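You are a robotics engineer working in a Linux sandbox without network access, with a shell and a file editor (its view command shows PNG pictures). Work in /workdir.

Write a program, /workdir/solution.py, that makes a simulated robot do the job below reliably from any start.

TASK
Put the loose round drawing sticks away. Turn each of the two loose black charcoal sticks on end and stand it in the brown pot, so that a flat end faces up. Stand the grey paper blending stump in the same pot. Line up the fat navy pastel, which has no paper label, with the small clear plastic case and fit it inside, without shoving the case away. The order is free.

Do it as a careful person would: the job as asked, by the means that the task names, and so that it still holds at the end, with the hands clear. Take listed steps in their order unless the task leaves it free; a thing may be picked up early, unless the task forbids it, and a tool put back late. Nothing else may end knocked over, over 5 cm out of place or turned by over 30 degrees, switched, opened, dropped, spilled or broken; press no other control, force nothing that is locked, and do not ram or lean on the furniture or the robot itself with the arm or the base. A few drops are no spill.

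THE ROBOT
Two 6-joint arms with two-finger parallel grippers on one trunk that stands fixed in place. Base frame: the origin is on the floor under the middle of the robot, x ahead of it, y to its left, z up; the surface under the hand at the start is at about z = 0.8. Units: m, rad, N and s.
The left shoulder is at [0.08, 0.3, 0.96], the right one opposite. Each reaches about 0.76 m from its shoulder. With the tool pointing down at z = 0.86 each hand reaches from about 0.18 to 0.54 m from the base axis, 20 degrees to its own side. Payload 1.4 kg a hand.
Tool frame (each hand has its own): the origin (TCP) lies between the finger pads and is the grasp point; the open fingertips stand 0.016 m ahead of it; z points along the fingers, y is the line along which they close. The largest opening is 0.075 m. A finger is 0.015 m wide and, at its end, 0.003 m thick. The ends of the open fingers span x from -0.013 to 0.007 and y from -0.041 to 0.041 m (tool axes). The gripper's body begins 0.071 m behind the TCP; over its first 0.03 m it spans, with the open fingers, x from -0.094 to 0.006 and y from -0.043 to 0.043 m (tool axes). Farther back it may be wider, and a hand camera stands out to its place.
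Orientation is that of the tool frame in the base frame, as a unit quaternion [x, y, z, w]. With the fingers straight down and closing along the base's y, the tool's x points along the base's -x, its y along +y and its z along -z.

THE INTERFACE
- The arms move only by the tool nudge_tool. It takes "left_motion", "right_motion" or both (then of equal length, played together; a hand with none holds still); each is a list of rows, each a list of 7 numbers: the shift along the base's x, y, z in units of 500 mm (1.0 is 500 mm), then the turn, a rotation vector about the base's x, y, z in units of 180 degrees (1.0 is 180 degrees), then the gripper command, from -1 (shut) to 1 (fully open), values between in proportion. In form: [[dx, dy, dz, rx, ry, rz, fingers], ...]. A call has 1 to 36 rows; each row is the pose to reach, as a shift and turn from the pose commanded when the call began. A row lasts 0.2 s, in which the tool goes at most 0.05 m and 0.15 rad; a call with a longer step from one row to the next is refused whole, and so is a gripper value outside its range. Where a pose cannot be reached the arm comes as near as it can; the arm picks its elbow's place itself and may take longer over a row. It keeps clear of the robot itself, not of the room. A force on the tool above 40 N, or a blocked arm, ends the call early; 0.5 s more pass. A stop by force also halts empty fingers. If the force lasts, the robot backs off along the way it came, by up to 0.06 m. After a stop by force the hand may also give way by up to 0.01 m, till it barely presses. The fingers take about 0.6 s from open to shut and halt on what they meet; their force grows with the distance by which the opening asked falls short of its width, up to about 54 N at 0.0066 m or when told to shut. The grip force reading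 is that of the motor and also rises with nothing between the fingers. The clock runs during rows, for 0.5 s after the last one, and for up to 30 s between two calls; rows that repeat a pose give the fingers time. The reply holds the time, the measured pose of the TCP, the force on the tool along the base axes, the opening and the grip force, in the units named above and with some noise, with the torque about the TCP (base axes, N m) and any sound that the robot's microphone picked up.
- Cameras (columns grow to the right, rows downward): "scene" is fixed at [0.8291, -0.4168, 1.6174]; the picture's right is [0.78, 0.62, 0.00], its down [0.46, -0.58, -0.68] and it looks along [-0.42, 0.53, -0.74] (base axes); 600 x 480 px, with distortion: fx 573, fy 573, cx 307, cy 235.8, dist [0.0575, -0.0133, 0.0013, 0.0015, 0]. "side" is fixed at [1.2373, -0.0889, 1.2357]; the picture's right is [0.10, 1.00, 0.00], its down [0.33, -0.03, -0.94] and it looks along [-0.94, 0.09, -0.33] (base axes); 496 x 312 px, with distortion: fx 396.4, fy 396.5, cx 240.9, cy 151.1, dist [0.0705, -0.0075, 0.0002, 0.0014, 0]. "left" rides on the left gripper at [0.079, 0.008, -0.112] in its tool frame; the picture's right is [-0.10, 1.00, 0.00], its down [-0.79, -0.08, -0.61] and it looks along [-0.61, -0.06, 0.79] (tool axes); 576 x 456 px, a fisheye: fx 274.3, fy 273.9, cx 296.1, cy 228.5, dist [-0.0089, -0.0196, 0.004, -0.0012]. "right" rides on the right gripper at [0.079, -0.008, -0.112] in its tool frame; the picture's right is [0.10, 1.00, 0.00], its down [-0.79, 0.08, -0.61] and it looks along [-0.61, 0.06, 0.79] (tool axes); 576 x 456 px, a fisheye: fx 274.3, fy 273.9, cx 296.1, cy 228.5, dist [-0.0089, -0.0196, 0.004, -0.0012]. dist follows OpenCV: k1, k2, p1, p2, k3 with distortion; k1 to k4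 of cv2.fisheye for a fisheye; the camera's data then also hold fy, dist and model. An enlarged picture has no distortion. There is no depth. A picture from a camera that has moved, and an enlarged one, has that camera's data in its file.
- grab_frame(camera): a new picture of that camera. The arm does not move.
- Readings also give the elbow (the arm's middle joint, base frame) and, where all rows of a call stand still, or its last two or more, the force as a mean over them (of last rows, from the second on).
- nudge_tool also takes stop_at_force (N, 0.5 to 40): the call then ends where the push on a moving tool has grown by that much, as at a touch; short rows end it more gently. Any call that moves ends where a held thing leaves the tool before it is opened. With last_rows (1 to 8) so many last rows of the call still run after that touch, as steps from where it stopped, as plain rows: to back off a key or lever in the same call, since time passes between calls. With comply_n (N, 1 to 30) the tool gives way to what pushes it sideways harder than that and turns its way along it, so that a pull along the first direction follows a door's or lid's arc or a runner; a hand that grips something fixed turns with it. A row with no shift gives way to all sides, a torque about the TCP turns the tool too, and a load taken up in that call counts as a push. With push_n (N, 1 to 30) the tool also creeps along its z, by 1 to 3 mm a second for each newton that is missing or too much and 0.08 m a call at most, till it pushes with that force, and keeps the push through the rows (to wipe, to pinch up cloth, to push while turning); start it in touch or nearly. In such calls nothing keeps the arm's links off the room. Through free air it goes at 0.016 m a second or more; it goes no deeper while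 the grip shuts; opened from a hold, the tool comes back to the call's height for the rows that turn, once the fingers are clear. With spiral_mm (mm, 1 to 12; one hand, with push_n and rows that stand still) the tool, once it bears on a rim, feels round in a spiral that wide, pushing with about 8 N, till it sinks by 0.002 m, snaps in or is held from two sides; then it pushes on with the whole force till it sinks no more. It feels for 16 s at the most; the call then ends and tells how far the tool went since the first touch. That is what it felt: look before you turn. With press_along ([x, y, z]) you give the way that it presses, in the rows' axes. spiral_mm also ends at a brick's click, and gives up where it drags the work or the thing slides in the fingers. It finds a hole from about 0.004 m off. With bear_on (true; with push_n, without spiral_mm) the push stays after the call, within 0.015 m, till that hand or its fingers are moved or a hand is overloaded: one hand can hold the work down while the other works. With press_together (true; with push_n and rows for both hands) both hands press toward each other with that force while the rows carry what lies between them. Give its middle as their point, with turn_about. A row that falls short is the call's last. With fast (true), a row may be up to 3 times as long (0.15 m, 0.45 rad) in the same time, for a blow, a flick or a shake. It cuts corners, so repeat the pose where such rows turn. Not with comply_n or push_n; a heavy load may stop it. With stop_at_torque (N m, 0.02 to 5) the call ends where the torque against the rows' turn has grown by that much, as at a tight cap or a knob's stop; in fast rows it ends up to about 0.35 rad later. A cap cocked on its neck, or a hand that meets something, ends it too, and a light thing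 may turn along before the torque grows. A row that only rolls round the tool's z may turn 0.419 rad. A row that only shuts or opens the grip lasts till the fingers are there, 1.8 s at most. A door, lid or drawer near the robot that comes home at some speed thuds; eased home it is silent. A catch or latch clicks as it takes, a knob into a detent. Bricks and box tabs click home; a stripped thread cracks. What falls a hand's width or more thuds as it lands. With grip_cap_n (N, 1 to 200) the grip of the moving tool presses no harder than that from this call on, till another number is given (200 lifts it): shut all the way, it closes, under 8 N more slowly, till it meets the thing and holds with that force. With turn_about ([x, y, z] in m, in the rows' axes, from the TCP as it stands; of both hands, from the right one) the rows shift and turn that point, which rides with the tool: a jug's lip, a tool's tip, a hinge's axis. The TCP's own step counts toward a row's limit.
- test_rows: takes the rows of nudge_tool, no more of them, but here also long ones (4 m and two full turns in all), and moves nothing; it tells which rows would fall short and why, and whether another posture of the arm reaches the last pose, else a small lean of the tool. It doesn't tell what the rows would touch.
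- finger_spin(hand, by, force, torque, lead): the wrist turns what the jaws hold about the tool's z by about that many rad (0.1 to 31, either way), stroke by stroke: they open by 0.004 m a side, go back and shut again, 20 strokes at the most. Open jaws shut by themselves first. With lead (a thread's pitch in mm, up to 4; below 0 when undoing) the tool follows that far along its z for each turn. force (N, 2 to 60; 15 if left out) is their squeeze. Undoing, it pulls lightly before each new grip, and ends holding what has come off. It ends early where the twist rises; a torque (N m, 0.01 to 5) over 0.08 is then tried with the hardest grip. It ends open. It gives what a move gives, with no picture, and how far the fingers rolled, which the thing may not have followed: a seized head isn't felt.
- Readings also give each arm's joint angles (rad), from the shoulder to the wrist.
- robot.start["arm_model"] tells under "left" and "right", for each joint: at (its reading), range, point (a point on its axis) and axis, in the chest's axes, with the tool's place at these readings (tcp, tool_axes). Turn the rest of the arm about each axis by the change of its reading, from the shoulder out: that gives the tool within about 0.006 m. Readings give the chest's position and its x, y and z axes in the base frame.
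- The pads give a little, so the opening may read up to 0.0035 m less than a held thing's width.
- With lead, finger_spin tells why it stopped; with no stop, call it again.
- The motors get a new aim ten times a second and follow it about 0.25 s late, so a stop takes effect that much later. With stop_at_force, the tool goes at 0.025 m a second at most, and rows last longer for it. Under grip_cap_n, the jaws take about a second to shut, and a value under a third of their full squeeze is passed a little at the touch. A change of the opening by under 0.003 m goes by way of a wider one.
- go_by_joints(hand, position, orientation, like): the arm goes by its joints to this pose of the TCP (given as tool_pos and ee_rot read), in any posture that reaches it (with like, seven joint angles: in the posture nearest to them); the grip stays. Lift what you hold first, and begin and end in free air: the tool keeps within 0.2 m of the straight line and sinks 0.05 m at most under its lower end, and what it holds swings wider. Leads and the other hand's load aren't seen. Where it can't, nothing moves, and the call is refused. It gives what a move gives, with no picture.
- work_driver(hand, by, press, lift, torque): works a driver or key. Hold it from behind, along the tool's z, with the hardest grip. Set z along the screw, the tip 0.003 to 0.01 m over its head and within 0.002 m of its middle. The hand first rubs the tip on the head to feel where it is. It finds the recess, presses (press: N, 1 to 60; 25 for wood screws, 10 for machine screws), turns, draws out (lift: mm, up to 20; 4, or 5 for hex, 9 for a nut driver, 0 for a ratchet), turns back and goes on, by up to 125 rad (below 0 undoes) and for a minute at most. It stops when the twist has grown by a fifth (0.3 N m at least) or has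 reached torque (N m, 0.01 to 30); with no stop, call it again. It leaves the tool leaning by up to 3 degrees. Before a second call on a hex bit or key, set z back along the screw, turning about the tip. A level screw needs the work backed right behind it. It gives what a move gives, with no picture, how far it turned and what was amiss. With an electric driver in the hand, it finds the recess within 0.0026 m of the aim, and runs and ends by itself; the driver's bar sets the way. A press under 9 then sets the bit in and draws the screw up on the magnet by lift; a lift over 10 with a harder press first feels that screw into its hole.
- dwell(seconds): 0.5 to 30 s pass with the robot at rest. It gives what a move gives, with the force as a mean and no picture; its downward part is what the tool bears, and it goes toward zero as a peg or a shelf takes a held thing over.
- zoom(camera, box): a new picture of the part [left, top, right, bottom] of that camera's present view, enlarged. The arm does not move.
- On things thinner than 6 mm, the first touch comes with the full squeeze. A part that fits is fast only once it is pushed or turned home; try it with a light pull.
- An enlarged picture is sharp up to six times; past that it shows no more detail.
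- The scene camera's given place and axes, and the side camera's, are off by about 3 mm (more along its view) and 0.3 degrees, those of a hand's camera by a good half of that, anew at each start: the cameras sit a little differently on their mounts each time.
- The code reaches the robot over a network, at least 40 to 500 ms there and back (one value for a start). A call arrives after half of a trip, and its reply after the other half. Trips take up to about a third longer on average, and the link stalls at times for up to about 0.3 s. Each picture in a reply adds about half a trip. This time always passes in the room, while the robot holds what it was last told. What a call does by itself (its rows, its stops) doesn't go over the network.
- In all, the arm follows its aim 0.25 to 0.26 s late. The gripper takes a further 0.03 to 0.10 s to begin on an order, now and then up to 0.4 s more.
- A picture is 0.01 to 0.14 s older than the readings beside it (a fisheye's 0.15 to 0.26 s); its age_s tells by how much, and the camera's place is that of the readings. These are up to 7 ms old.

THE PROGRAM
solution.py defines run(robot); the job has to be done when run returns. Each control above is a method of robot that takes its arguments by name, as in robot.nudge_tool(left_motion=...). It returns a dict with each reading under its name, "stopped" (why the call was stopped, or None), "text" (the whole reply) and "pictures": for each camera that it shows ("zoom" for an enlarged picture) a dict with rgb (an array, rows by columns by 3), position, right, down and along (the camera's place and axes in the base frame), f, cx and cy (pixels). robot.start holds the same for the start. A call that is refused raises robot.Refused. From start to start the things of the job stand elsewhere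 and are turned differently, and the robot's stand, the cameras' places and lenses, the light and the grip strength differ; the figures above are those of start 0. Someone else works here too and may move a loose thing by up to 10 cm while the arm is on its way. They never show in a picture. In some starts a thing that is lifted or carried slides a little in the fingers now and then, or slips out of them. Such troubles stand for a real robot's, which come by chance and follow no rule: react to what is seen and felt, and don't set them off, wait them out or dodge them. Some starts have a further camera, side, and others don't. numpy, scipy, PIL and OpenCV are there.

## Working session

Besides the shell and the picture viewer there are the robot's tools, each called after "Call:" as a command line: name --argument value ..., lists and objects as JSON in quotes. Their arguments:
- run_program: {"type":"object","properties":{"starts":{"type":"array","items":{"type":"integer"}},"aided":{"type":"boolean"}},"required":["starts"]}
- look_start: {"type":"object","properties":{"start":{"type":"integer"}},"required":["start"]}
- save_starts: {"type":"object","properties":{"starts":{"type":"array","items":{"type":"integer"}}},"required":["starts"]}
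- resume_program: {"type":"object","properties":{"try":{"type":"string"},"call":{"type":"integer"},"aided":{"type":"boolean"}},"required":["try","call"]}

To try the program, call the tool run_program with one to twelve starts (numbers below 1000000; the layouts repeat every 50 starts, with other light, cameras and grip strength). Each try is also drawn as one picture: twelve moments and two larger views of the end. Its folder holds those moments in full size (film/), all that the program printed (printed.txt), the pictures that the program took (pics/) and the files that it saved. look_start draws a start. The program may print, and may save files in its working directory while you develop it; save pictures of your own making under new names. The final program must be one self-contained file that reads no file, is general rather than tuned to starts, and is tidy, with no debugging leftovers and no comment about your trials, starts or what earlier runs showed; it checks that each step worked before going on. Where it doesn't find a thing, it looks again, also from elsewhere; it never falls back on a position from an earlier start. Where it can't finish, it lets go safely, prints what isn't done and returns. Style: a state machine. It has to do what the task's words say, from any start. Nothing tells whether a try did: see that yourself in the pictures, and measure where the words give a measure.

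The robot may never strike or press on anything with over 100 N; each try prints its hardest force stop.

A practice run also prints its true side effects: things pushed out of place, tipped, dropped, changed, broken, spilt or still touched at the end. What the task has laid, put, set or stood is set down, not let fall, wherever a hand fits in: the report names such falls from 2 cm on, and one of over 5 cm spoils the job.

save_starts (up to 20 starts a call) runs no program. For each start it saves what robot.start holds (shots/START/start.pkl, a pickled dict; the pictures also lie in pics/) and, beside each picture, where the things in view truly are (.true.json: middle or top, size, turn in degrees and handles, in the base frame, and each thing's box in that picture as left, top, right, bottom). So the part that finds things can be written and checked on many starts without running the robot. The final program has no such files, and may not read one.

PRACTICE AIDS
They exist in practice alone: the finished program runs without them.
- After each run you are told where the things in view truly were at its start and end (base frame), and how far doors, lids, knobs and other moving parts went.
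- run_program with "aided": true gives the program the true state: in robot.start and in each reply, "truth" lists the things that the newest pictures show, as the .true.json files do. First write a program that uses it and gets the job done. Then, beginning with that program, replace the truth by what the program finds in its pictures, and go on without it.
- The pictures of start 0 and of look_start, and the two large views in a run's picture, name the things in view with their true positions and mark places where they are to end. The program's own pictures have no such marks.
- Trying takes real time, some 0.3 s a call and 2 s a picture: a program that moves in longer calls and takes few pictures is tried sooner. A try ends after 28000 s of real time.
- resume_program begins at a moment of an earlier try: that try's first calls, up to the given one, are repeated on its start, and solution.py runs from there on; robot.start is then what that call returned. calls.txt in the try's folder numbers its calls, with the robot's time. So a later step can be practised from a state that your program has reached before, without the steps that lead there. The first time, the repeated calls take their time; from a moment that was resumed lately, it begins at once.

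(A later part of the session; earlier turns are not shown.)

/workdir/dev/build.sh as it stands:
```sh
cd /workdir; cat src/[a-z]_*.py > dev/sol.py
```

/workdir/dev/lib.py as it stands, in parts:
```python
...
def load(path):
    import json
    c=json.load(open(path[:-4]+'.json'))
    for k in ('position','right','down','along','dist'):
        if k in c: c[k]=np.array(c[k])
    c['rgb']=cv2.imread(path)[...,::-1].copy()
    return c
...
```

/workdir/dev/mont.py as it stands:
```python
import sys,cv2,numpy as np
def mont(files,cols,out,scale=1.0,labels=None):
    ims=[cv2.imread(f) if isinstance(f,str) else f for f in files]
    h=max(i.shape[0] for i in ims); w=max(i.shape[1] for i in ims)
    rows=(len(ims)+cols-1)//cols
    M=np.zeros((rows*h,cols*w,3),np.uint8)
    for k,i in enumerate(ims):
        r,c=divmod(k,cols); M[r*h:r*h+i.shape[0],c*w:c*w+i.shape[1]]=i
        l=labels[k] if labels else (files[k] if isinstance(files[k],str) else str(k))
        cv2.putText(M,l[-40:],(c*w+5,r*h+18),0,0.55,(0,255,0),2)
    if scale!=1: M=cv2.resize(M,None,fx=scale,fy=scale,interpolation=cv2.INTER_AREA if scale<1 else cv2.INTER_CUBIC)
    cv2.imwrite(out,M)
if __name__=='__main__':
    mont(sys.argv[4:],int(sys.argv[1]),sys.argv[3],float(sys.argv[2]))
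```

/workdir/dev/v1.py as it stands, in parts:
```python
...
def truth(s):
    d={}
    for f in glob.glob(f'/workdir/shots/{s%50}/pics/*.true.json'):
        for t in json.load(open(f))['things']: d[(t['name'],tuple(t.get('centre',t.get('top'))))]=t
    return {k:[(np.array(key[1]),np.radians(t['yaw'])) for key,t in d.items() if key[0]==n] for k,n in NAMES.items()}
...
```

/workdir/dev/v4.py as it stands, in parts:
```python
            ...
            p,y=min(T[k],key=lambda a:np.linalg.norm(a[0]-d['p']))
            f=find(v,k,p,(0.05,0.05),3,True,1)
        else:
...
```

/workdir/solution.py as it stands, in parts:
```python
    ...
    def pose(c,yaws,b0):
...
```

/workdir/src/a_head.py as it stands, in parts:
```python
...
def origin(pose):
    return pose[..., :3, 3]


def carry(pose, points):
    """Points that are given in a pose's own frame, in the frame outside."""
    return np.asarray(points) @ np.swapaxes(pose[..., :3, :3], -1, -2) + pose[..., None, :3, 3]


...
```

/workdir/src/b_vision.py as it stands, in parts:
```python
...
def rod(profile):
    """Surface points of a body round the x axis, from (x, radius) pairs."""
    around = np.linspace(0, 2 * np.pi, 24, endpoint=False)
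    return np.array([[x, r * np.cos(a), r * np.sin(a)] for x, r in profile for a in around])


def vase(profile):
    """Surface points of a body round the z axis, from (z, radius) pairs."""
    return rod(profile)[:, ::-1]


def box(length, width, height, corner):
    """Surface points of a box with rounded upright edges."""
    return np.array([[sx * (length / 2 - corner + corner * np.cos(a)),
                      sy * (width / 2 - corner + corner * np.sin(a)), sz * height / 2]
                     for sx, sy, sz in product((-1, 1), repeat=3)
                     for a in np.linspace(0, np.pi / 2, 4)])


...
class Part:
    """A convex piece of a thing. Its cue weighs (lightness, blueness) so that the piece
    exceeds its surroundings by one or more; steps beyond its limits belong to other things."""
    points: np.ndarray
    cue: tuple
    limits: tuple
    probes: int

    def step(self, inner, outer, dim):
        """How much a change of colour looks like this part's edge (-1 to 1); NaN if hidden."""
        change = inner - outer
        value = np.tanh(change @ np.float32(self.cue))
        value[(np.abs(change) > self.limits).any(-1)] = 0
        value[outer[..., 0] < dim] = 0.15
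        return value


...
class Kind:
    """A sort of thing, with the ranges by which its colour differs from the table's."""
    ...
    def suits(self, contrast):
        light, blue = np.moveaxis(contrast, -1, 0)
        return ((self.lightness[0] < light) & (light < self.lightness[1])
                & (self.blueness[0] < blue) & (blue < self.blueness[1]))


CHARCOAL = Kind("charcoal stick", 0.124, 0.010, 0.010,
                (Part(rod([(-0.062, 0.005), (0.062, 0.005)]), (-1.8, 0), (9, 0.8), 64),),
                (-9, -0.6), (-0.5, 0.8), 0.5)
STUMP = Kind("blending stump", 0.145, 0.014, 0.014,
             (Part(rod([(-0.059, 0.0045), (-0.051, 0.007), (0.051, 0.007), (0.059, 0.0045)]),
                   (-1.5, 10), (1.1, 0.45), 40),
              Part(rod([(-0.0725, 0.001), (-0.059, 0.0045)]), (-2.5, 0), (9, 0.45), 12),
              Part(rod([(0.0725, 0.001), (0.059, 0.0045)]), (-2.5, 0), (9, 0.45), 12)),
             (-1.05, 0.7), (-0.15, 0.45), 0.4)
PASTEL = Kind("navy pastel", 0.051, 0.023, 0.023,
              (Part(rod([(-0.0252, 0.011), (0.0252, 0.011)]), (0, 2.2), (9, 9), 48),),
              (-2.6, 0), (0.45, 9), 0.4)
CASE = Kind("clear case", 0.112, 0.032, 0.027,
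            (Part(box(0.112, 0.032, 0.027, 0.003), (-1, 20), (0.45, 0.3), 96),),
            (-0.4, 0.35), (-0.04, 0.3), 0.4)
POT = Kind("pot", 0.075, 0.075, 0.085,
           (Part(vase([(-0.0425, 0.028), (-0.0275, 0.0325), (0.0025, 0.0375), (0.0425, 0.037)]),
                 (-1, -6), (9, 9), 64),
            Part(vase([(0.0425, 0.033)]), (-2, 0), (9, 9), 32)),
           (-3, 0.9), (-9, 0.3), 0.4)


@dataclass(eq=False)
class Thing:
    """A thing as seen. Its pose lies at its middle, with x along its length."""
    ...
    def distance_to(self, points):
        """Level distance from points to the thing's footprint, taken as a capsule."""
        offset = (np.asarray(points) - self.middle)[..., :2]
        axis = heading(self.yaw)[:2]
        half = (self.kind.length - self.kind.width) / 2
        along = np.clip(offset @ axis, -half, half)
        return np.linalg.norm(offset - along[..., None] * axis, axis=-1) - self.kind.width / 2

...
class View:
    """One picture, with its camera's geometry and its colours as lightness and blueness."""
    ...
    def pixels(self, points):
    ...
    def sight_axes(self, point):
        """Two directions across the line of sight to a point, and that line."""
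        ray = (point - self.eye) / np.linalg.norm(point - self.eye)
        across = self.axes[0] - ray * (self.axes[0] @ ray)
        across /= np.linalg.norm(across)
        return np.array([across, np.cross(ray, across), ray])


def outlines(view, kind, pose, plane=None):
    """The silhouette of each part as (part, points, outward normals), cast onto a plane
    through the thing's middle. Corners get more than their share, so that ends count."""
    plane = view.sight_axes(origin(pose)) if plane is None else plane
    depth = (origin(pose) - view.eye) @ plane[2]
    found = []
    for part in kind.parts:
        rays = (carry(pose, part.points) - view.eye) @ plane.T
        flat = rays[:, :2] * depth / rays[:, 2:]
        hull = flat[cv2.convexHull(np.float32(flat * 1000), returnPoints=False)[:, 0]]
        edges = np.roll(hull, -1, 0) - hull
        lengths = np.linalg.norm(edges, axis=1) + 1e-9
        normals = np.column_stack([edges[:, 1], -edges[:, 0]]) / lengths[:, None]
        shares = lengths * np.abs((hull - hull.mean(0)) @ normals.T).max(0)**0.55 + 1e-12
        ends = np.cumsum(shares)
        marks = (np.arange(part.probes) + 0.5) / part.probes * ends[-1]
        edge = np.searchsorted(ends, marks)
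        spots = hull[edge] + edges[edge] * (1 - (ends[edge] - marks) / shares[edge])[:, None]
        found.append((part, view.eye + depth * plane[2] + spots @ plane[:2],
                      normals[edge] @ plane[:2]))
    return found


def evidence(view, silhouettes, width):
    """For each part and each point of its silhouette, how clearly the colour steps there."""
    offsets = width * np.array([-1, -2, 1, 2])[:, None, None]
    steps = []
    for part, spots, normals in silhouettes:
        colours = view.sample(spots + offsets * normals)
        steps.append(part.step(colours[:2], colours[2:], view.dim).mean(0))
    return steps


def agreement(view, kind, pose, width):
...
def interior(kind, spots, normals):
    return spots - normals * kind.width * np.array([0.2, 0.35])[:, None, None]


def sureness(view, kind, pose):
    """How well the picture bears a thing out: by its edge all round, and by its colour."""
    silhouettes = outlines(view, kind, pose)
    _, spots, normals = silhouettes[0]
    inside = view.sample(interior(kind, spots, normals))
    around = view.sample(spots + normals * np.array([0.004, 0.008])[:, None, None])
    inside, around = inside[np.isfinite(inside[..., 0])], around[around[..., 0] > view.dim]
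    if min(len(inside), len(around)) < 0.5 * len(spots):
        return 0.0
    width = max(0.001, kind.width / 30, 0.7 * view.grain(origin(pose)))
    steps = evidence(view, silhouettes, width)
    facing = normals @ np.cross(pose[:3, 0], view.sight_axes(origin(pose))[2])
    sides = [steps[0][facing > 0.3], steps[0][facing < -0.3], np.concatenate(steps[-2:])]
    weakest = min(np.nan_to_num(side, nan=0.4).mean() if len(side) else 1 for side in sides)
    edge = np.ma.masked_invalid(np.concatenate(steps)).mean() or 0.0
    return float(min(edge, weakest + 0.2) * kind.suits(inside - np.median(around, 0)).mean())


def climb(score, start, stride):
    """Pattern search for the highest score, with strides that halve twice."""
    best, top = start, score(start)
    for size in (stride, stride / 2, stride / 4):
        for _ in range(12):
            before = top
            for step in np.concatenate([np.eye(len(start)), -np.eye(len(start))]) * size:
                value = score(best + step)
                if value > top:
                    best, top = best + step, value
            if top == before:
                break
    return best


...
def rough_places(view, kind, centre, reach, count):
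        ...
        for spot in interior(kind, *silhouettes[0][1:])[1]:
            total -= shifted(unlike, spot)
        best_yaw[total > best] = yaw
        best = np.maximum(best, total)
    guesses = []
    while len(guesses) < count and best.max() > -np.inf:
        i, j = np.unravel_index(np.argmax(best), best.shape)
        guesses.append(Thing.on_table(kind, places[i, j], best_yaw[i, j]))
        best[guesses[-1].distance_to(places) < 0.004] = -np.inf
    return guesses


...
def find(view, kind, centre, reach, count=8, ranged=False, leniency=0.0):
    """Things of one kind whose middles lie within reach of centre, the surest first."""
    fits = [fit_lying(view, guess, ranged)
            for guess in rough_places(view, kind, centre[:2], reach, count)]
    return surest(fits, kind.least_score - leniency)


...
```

View /workdir/dev/m1.png

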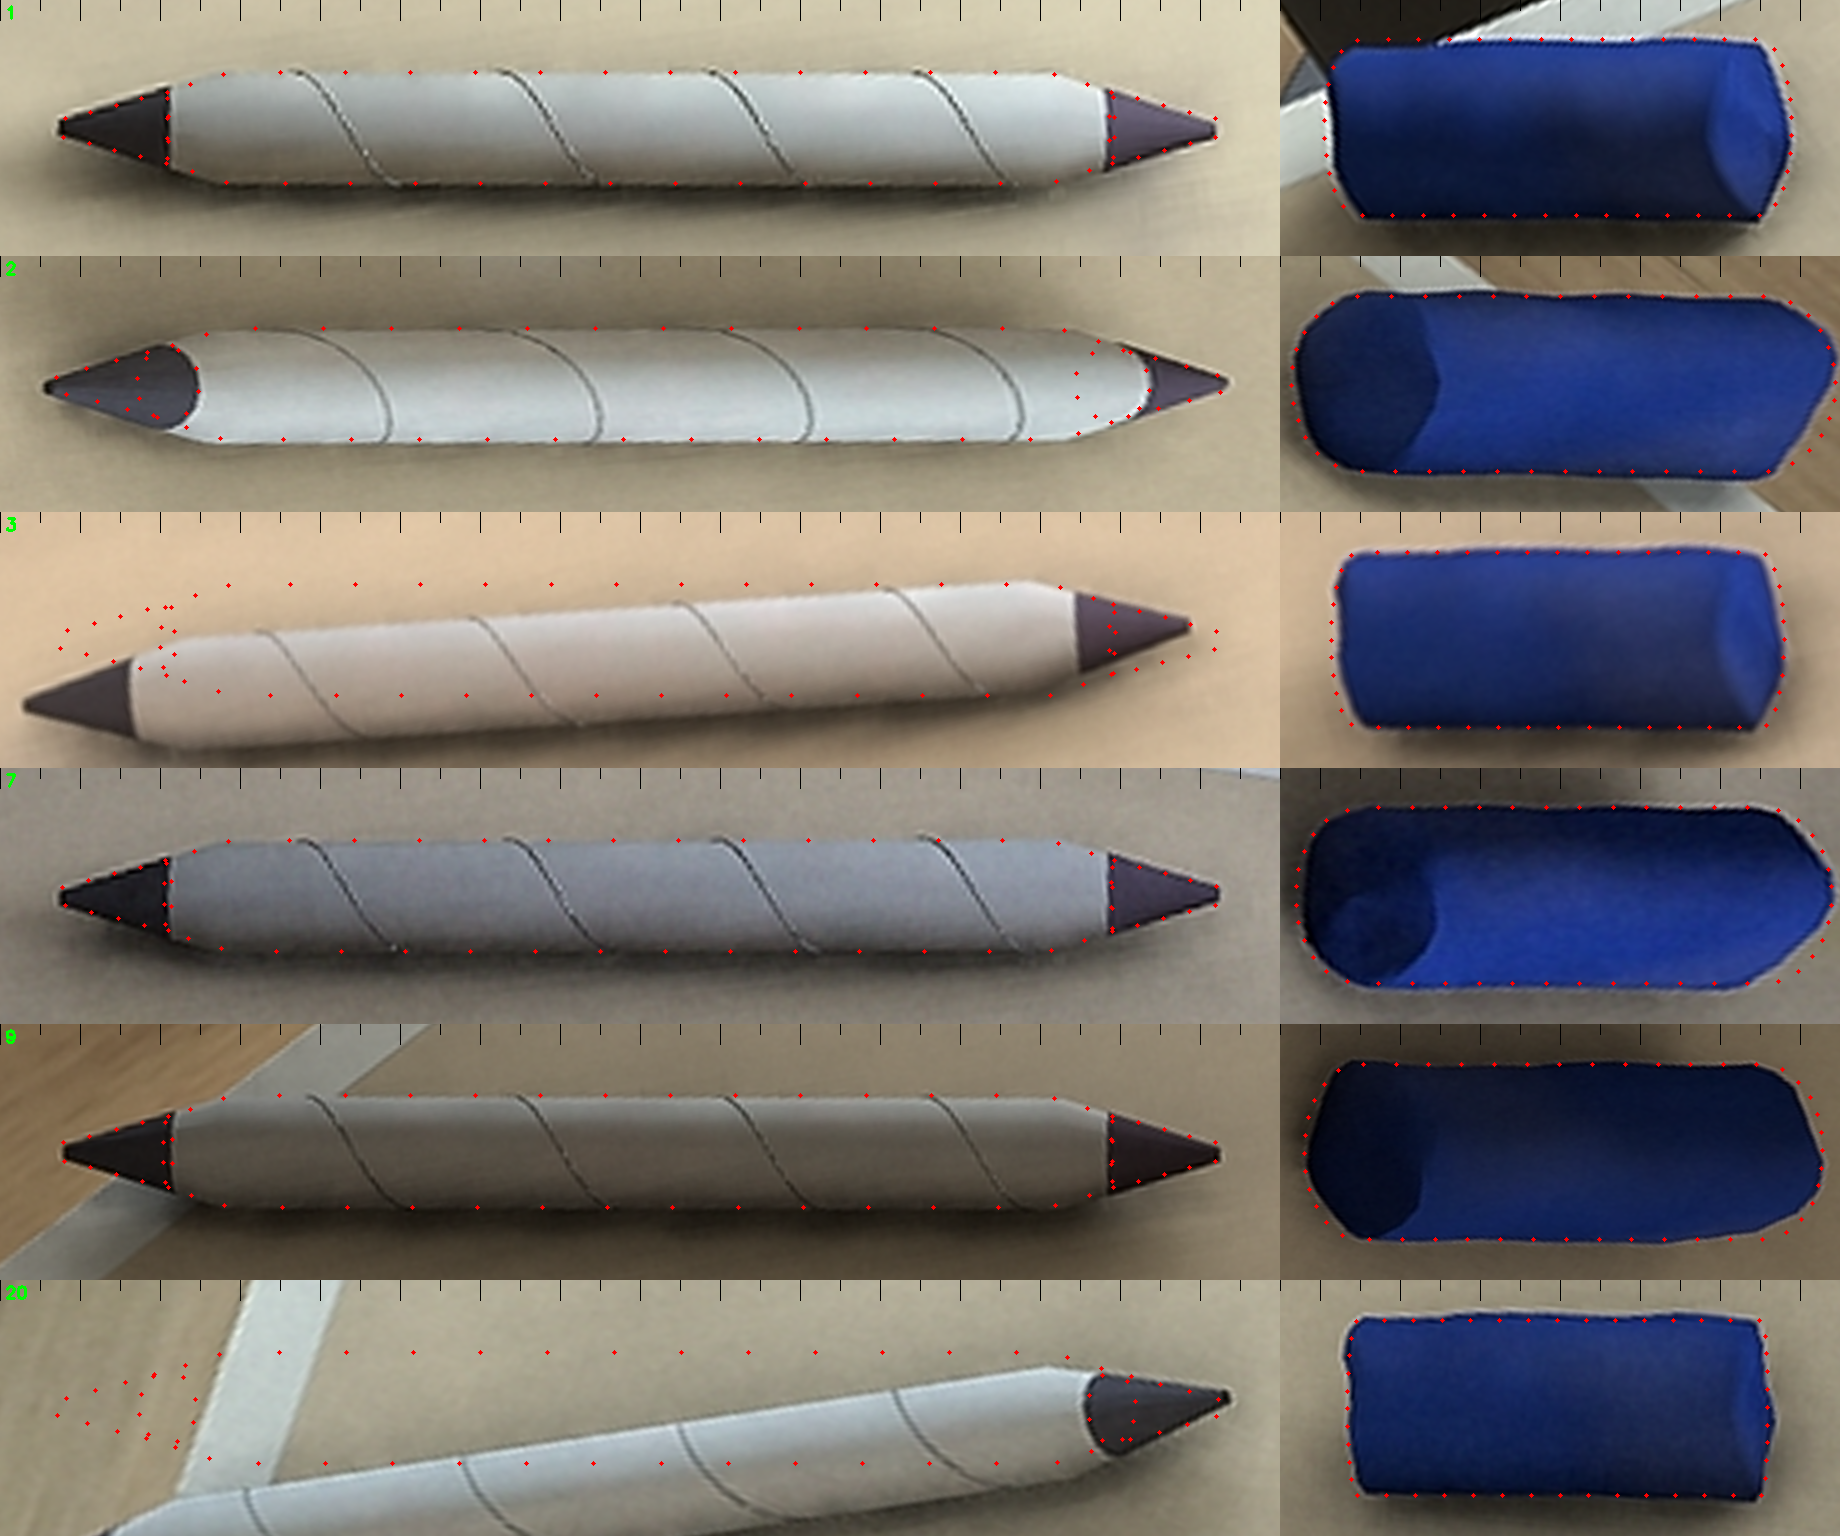

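```bash
cd /workdir && python3 - <<'E'
s=open('src/b_vision.py').read()
s=s.replace('''    """A convex piece of a thing. Its cue weighs (lightness, blueness) so that the piece
    exceeds its surroundings by one or more; steps beyond its limits belong to other things."""
    points: np.ndarray
    cue: tuple
    limits: tuple
    probes: int
''','''    """A convex piece of a thing. Its cue weighs by how much it is lighter, bluer, and either
    lighter or darker than its surroundings; steps beyond its limits belong to other things."""
    points: np.ndarray
    cue: tuple
    limits: tuple
    probes: int
''')
s=s.replace("value = np.tanh(change @ np.float32(self.cue))","value = np.tanh(change @ np.float32(self.cue[:2]) + self.cue[2] * np.abs(change[..., 0]))")
a=s.index('CHARCOAL = Kind'); b=s.index('@dataclass(eq=False)\nclass Thing')
s=s[:a]+'''CHARCOAL = Kind("charcoal stick", 0.124, 0.010, 0.010,
                (Part(rod([(-0.062, 0.0046), (0.062, 0.0046)]), (-1.8, 0, 0), (9, 0.8), 64),),
                (-9, -0.6), (-0.5, 0.8), 0.55)
STUMP = Kind("blending stump", 0.145, 0.014, 0.014,
             (Part(rod([(-0.0585, 0.005), (-0.052, 0.007), (0.052, 0.007), (0.0585, 0.005)]),
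                   (0, 6, 4), (1.1, 0.45), 36),
              Part(rod([(-0.0725, 0.001), (-0.0585, 0.005)]), (-2.5, 3, 0), (9, 0.6), 14),
              Part(rod([(0.0725, 0.001), (0.0585, 0.005)]), (-2.5, 3, 0), (9, 0.6), 14)),
             (-1.05, 0.8), (-0.15, 0.45), 0.45)
PASTEL = Kind("navy pastel", 0.051, 0.023, 0.023,
              (Part(rod([(-0.0245, 0.009), (-0.023, 0.0108), (0.023, 0.0108), (0.0245, 0.009)]),
                    (0, 2.2, 0), (9, 9), 48),),
              (-2.6, 0), (0.4, 9), 0.5)
CASE = Kind("clear case", 0.112, 0.032, 0.027,
            (Part(box(0.112, 0.032, 0.027, 0.003), (-1, 20, 0), (0.45, 0.3), 96),),
            (-0.4, 0.35), (-0.04, 0.3), 0.45)
POT = Kind("pot", 0.075, 0.075, 0.085,
           (Part(vase([(-0.0425, 0.028), (-0.0275, 0.0325), (0.0025, 0.0375), (0.0425, 0.037)]),
                 (0, -6, 1.5), (9, 9), 64),
            Part(vase([(0.0425, 0.033)]), (-2, 0, 0), (9, 9), 32)),
           (-3, 0.9), (-9, 0.3), 0.45)


'''+s[b:]
a=s.index('    steps = evidence(view, silhouettes, width)\n    facing'); b=s.index('def climb')
s=s[:a]+'''    steps = [np.nan_to_num(step, nan=0.3) for step in evidence(view, silhouettes, width)]
    facing = normals @ np.cross(pose[:3, 0], view.sight_axes(origin(pose))[2])
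    stretches = [steps[0][facing >= 0], steps[0][facing < 0], *steps[1:]]
    edge = min(np.concatenate(steps).mean(), min(s.mean() for s in stretches) + 0.2)
    return float(edge * kind.suits(inside - np.median(around, 0)).mean())


'''+s[b:]
open('src/b_vision.py','w').write(s)
E
sh dev/build.sh; (python3 dev/v1.py 1 2 3 5 6 7 8 9 12 18 20 22 > dev/o1.txt &  python3 dev/v4.py > dev/o2.txt; wait); cat dev/o1.txt dev/o2.txt
```

```text
 1 0.35 |ch 89 86 f52|bl 74 f54|na 67 f11|cl 69 f30|po 82 f37 3.5
 2 0.30 |ch 92 92 f45|bl 55 f50|na 87 f 0|cl 62 f51|po 88 f37 4.0
 3 0.25 |ch 84 80 f49|bl 69 f41|na 78 f14|cl 66 f46|po 75 f37 4.2
 5 0.19 |ch 89 89 f45|bl 78 f43|na 84 f36|cl 65 f42|po 82 f40 4.0
 6 0.30 |ch 89 88 f43|bl 59 f39|na 84 f 0|cl 76 f40|po 67 f25 3.4
 7 0.30 |ch 92 89 f55|bl 77 f58|na 86 f 8|cl 72 f35|po 84 f34 2.9
 8 0.30 |ch 88 88 f49|bl 67 f53|na 80 f 0|cl 46 f33|po 87 f40 3.0
 9 0.25 |ch 92 91 f50|bl 74 f54|na 87 f 0|cl 57 f31|po 90 f40 4.9
12 0.30 |ch 93 79 f43|bl 48 f59|na 82 f 0|cl 61 f26|po 90 f34 2.9
18 0.30 |ch 92 92 f49|bl 71 f50|na 78 f 0|cl 65 f37|po 90 f41 2.7
20 0.29 |ch 94 94 f53|bl 61 f52|na 86 f 0|cl 65 f39|po 83 f36 2.7
22 0.24 |ch 86 89 f55|bl 51 f57|na 80 f 0|cl 55 f44|po 91 f39 3.1
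 1 |zcl 84|zpo 82|zbl 67|zna 66|hna 93 -1,-8,-3,-1|lna 95 1,-7,-2,-1|hcl 72 -4,-2,-8,-1|lcl 74 -2,-2,-9,-1|hbl 73 1,0,1,3|lbl 72 1,-1,1,2|hch 90 4,-8,2,3|lch 84 1,-7,1,3
 2 |zcl 81|zpo 89|zbl 62|zna 89|hna 93 -3,17,-7,2|lna 94 -4,14,-5,2|hcl 81 8,11,0,-1|lcl 78 6,9,0,-1|hbl 47 7,-18,1,-7|lbl 35 2,25,0,34|hch 94 4,-5,8,-1|lch 84 4,-6,1,-1
 3 |zcl 86|zpo 80|zbl 92|zna 93|hna 94 -1,5,-0,1|lna 96 -2,4,1,1|hcl 75 0,-0,1,1|lcl 76 -1,-1,0,1|hbl 84 -4,4,-2,-2|lbl 84 -3,2,-3,-2|hch 96 0,-0,-7,-2|lch 97 5,-4,9,-2
 5 |zcl 91|zpo 83|zbl 87|zna 91|hna 95 -2,7,-1,-3|lna 96 -3,7,0,-3|hcl 84 -0,8,2,-3|lcl 82 0,7,1,-4|hbl 88 -4,10,11,1|lbl 89 -3,8,10,1|hch 85 -5,-2,-7,0|lch 76 -2,-3,2,0
 6 |zcl 91|zpo 74|zbl 65|zna 94|hna 93 -3,-1,-5,3|lna 95 -1,1,-4,3|hcl 77 -5,-1,-3,1|lcl 78 -2,0,-3,1|hbl 82 1,11,-2,2|lbl 83 3,8,-3,2|hch 92 -2,6,-15,2|lch 95 1,5,-15,2
 7 |zcl 85|zpo 84|zbl 84|zna 89|hna 93 -3,3,-0,-1|lna 93 -1,2,2,-1|hcl 72 -5,-1,-2,-3|lcl 72 -3,-1,-2,-3|hbl 82 -2,9,11,0|lbl 83 -2,7,10,1|hch 89 -5,-1,-7,1|lch 96 -4,1,-2,2
 8 |zcl 62|zpo 90|zbl 58|zna 87|hna 94 2,17,3,2|lna 95 1,14,4,2|hcl 74 6,10,3,-0|lcl 76 4,9,2,-0|hbl 86 1,1,-2,0|lbl 83 -0,0,-3,1|hch 90 9,-13,3,0|lch 96 -5,-5,-6,0
 9 |zcl 86|zpo 91|zbl 54|zna 92|hna 93 -3,-5,-3,4|lna 95 -0,-6,-1,4|hcl 85 -5,15,2,-1|lcl 83 -2,13,1,-1|hbl 81 -11,-4,13,1|lbl 82 -6,-4,12,1|hch 80 -28,31,-13,-0|lch 87 -13,18,-5,-0
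12 |zcl 78|zpo 92|zbl 53|zna 89|hna 93 1,2,-2,1|lna 95 0,3,-4,1|hcl 77 3,9,1,1|lcl 75 3,8,2,1|hbl 80 8,-5,11,-4|lbl 81 5,-7,10,-3|hch 95 3,-0,-3,-2|lch 97 1,-2,-3,-2
18 |zcl 88|zpo 91|zbl 78|zna 94|hna 93 -2,-4,-4,1|lna 95 -2,-1,-3,1|hcl 82 -2,-2,-4,-1|lcl 80 -1,-1,-3,-1|hbl 49 -3,-4,4,-2|lbl 66 -5,-4,3,-2|hch 92 1,-2,-4,-1|lch 88 -2,-2,-9,-1
20 |zcl 88|zpo 86|zbl 72|zna 87|hna 95 16,36,5,-3|lna 90 9,29,2,-2|hcl 72 -1,-5,4,3|lcl 75 -1,-4,4,2|hbl 55 -4,2,4,0|lbl 67 -4,-1,2,3|hch 95 2,2,-1,2|lch 96 2,1,0,2
22 |zcl 83|zpo 92|zbl 54|zna 70|hna 92 4,-0,-3,-1|lna 95 2,1,-0,-1|hcl 79 -2,5,0,-1|lcl 78 0,5,0,-0|hbl 84 2,2,2,-2|lbl 83 2,2,3,-2|hch 94 -2,-0,-3,-1|lch 96 -1,1,-2,-1
```

```bash
cd /workdir && cat > dev/v6.py <<'E'
from v1 import *
from mont import mont
ims=[];L=[]
for s,tags in ((2,'hi lo z'),(18,'hi lo'),(20,'hi'),(12,'z'),(22,'z')):
    D=pickle.load(open(f'runs/008_start{s}/data.pkl','rb'))['D']; T=truth(s)
    for d in D:
        tag=d['tag']
        if not tag.endswith('stump') or tag.split('_')[0] not in tags.split(): continue
        k=STUMP; v=View(d['pic']); p,y=T[k][0]
        f=find(v,k,p,(0.05,0.05),3,bool(d['hand']),1); t=f[0]
        im=d['pic']['rgb'][...,::-1].copy(); u=np.int32(v.pixels(p)); w=110 if d['hand'] else 220
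        im=cv2.copyMakeBorder(im,300,300,300,300,0)[u[1]+300-w:u[1]+300+w,u[0]+300-w:u[0]+300+w]; im=cv2.resize(im,(440,440),interpolation=cv2.INTER_CUBIC)
        S=outlines(v,k,t.pose); ev=evidence(v,S,0.001)
        for (_,sp,_),e in zip(S,ev):
            for q,x in zip((v.pixels(sp)-u+w+0.5)*220/w,e): cv2.circle(im,np.int32(q),2,(0,255,0) if x>0.5 else (0,255,255) if x>0.1 else (0,0,255),-1)
        ims.append(im); L.append('%d %s %.2f'%(s,tag[:2],t.score))
mont(ims,4,'dev/m1.png',1,L)
E
python3 dev/v6.py
```

```text
(no output)
```

View /workdir/dev/m1.png

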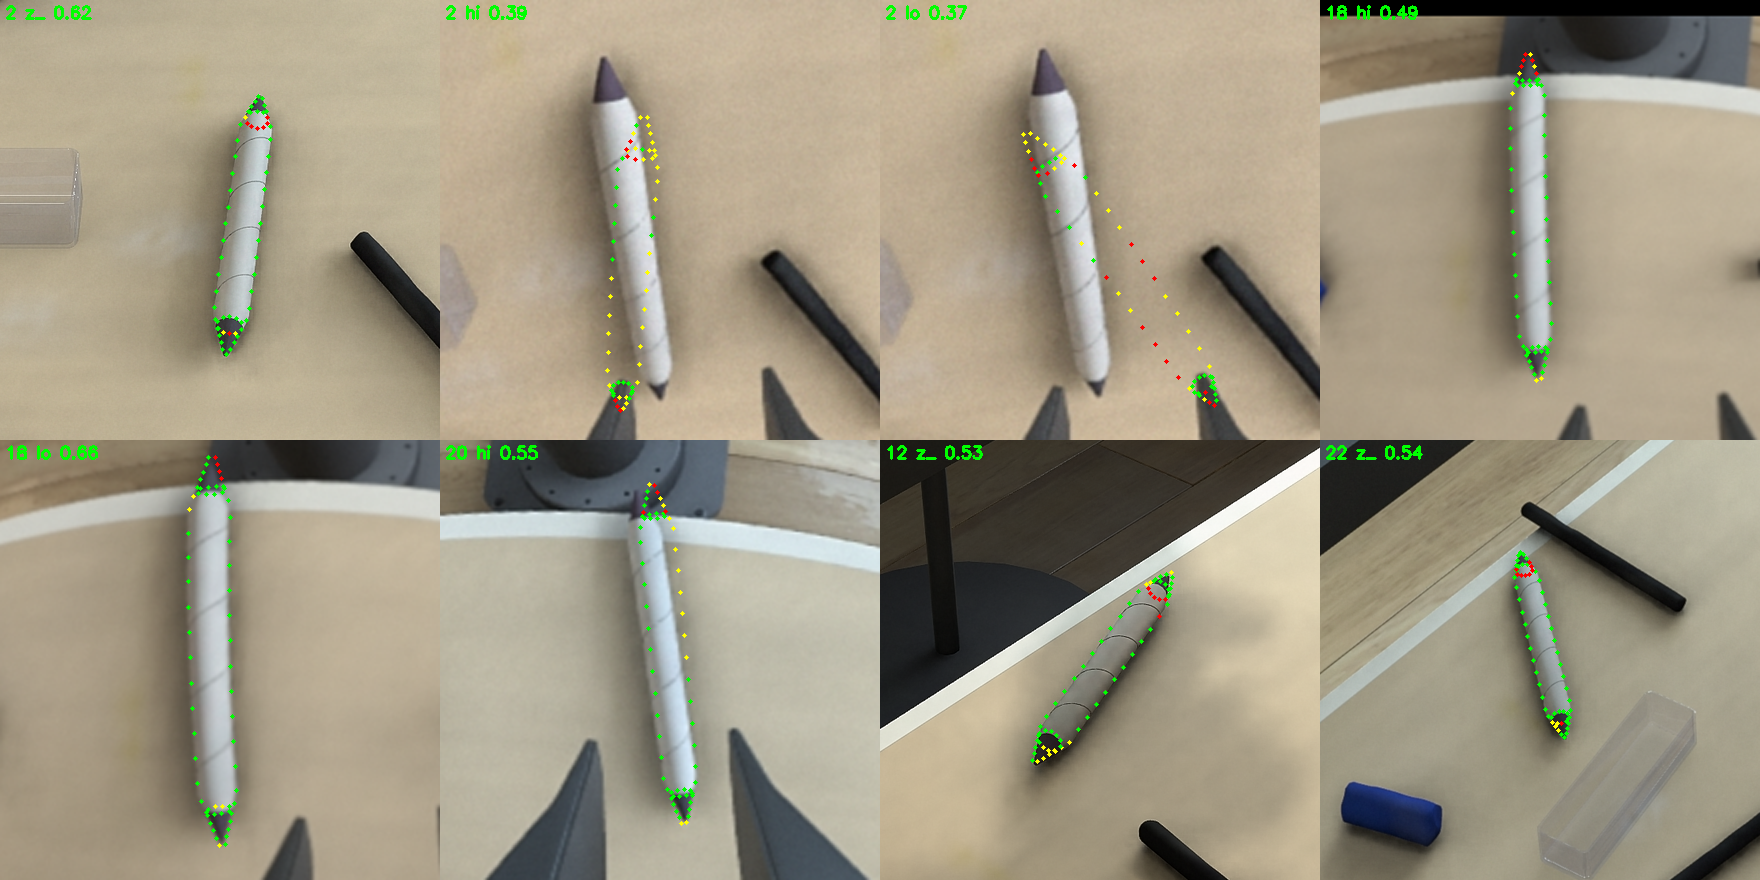

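```bash
cd /workdir && python3 - <<'E'
s=open('src/b_vision.py').read()
s=s.replace('''        best[guesses[-1].distance_to(places) < 0.004] = -np.inf
''','''        near = np.linalg.norm(places - places[i, j], axis=-1) < max(reach) / 6
        best[near & (guesses[-1].distance_to(places) < 0.004)] = -np.inf
''')
s=s.replace('''        ends = np.cumsum(shares)
''','''        if kind is STUMP:  # where tips and body meet, one hides the other
            outward = hull - ((origin(pose) - view.eye) @ plane.T)[:2]
            shares[(normals * outward).sum(1) < -0.45 * np.linalg.norm(outward, axis=1)] = 1e-12
        ends = np.cumsum(shares)
''')
s=s.replace("(0, 6, 4), (1.1, 0.45), 36)","(0, 6, 4), (1.3, 0.45), 44)").replace("(9, 0.6), 14)","(9, 0.6), 10)")
open('src/b_vision.py','w').write(s)
E
sed -i 's/(0.05,0.05),3,True,1/(0.05,0.05),6,True,1/' dev/v4.py
sh dev/build.sh; (python3 dev/v1.py 1 2 3 5 6 7 8 9 12 18 20 22 > dev/o1.txt &  python3 dev/v4.py > dev/o2.txt; wait); paste <(grep -o 'bl [^|]*' dev/o1.txt) <(sed -E 's/\|.(cl|po|na|ch)[^|]*//g' dev/o2.txt)
```

```text
bl 72 f59	 1 |zbl 67|hbl 79 1,-0,-1,3|lbl 81 1,0,-2,2
bl 74 f51	 2 |zbl 84|hbl 80 7,-10,13,-1|lbl 81 6,-10,10,-1
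bl 70 f46	 3 |zbl 95|hbl 87 -4,4,-3,-2|lbl 90 -3,2,-4,-2
bl 80 f46	 5 |zbl 94|hbl 91 -5,9,7,1|lbl 91 -4,7,6,1
bl 72 f35	 6 |zbl 82|hbl 86 1,11,-5,2|lbl 90 3,8,-5,2
bl 75 f66	 7 |zbl 84|hbl 85 -3,9,5,1|lbl 87 -3,8,4,1
bl 66 f58	 8 |zbl 46|hbl 91 1,1,-3,0|lbl 90 -0,1,-4,1
bl 74 f58	 9 |zbl 55|hbl 81 -12,-5,15,1|lbl 87 -7,-4,9,1
bl 60 f63	12 |zbl 58|hbl 83 7,-5,6,-4|lbl 86 5,-6,5,-4
bl 74 f49	18 |zbl 83|hbl 37 -30,-7,0,5|lbl 57 -6,-2,8,-3
bl 75 f57	20 |zbl 84|hbl 39 -21,1,4,-9|lbl 56 -4,-1,1,3
bl 58 f65	22 |zbl 80|hbl 87 2,2,0,-2|lbl 88 2,3,-1,-2
```

```bash
cd /workdir && python3 - <<'E'
s=open('src/b_vision.py').read()
a=s.index('STUMP = Kind'); b=s.index('PASTEL = Kind')
s=s[:a]+'''STUMP = Kind("blending stump", 0.145, 0.014, 0.014,
             (Part(rod([(-0.0725, 0.001), (-0.052, 0.007), (0.052, 0.007), (0.0725, 0.001)]),
                   (0, 6, 4), (1.5, 0.45), 56),),
             (-1.1, 0.8), (-0.15, 0.45), 0.5)
STUMP_TIPS = tuple(Part(rod([(x, 0.005)]), (-2.5, 0, 0), (9, 0.6), 7) for x in (-0.0585, 0.0585))
'''+s[b:]
a=s.index('def outlines'); b=s.index('def evidence')
s=s[:a]+'''def outlines(view, kind, pose, plane=None):
    """The edges that a thing shows, as (part, points, outward normals), cast onto a plane
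    through its middle. Corners get more than their share of points, so that ends count."""
    plane = view.sight_axes(origin(pose)) if plane is None else plane
    depth = (origin(pose) - view.eye) @ plane[2]

    def cast(points):
        rays = (carry(pose, points) - view.eye) @ plane.T
        return rays[:, :2] * depth / rays[:, 2:]

    found = []
    for part in kind.parts:
        flat = cast(part.points)
        hull = flat[cv2.convexHull(np.float32(flat * 1000), returnPoints=False)[:, 0]]
        edges = np.roll(hull, -1, 0) - hull
        lengths = np.linalg.norm(edges, axis=1) + 1e-9
        normals = np.column_stack([edges[:, 1], -edges[:, 0]]) / lengths[:, None]
        shares = lengths * np.abs((hull - hull.mean(0)) @ normals.T).max(0)**0.55 + 1e-12
        ends = np.cumsum(shares)
        marks = (np.arange(part.probes) + 0.5) / part.probes * ends[-1]
        edge = np.searchsorted(ends, marks)
        spots = hull[edge] + edges[edge] * (1 - (ends[edge] - marks) / shares[edge])[:, None]
        found.append((part, spots, normals[edge]))
    for part in STUMP_TIPS if kind is STUMP else ():
        facing = part.points[:, 1:] @ ((view.eye - origin(pose)) @ pose[:3, 1:3])
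        seam = part.points[np.argsort(-facing)[:part.probes]]
        inward = cast(0.98 * seam) - cast(seam)
        found.append((part, cast(seam), inward / np.linalg.norm(inward, axis=1, keepdims=True)))
    return [(part, view.eye + depth * plane[2] + spots @ plane[:2], normals @ plane[:2])
            for part, spots, normals in found]


'''+s[b:]
s=s.replace('''        for part in kind.parts:
            step = np.nan''','''        for part in kind.parts + (STUMP_TIPS if kind is STUMP else ()):
            step = np.nan''')
s=s.replace('''    return spots - normals * kind.width * np.array([0.2, 0.35])[:, None, None]
''','''    """Points that lie well inside a silhouette."""
    middle = spots.mean(0)
    inside = spots - normals * kind.width * np.array([0.2, 0.35])[:, None, None]
    return middle + (inside - middle) * (0.75 if kind is STUMP else 1)
''')
open('src/b_vision.py','w').write(s)
E
sh dev/build.sh; (python3 dev/v1.py 1 2 3 5 6 7 8 9 12 18 20 22 > dev/o1.txt &  python3 dev/v4.py > dev/o2.txt; wait); paste <(grep -o 'bl [^|]*' dev/o1.txt) <(sed -E 's/\|.(cl|po|na|ch)[^|]*//g' dev/o2.txt)
```

```text
bl 76 f65	 1 |zbl 74|hbl 83 1,-0,-1,3|lbl 86 1,-0,-2,2
bl 84 f51	 2 |zbl 95|hbl 90 5,-10,14,-2|lbl 93 5,-10,10,-1
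bl 72 f48	 3 |zbl 96|hbl 91 -4,3,-4,-2|lbl 93 -3,2,-4,-2
bl 84 f43	 5 |zbl 97|hbl 95 -6,9,6,1|lbl 96 -4,7,5,1
bl 82 f50	 6 |zbl 97|hbl 91 1,11,-6,3|lbl 93 3,8,-6,2
bl 78 f61	 7 |zbl 92|hbl 89 -2,9,5,1|lbl 91 -3,8,5,1
bl 69 f49	 8 |zbl 75|hbl 95 0,1,-4,1|lbl 96 -1,0,-3,0
bl 77 f50	 9 |zbl 79|hbl 90 -11,-4,9,0|lbl 95 -6,-4,8,1
bl 51 f62	12 |zbl 74|hbl 87 7,-4,6,-4|lbl 90 5,-6,6,-4
bl 80 f62	18 |zbl 92|hbl 87 -3,-5,0,-2|lbl 91 -4,-5,-0,-2
bl 79 f55	20 |zbl 92|hbl 86 -3,-0,1,3|lbl 89 -3,-1,-0,3
bl 75 f61	22 |zbl 92|hbl 93 2,2,0,-2|lbl 95 2,3,-0,-2
```

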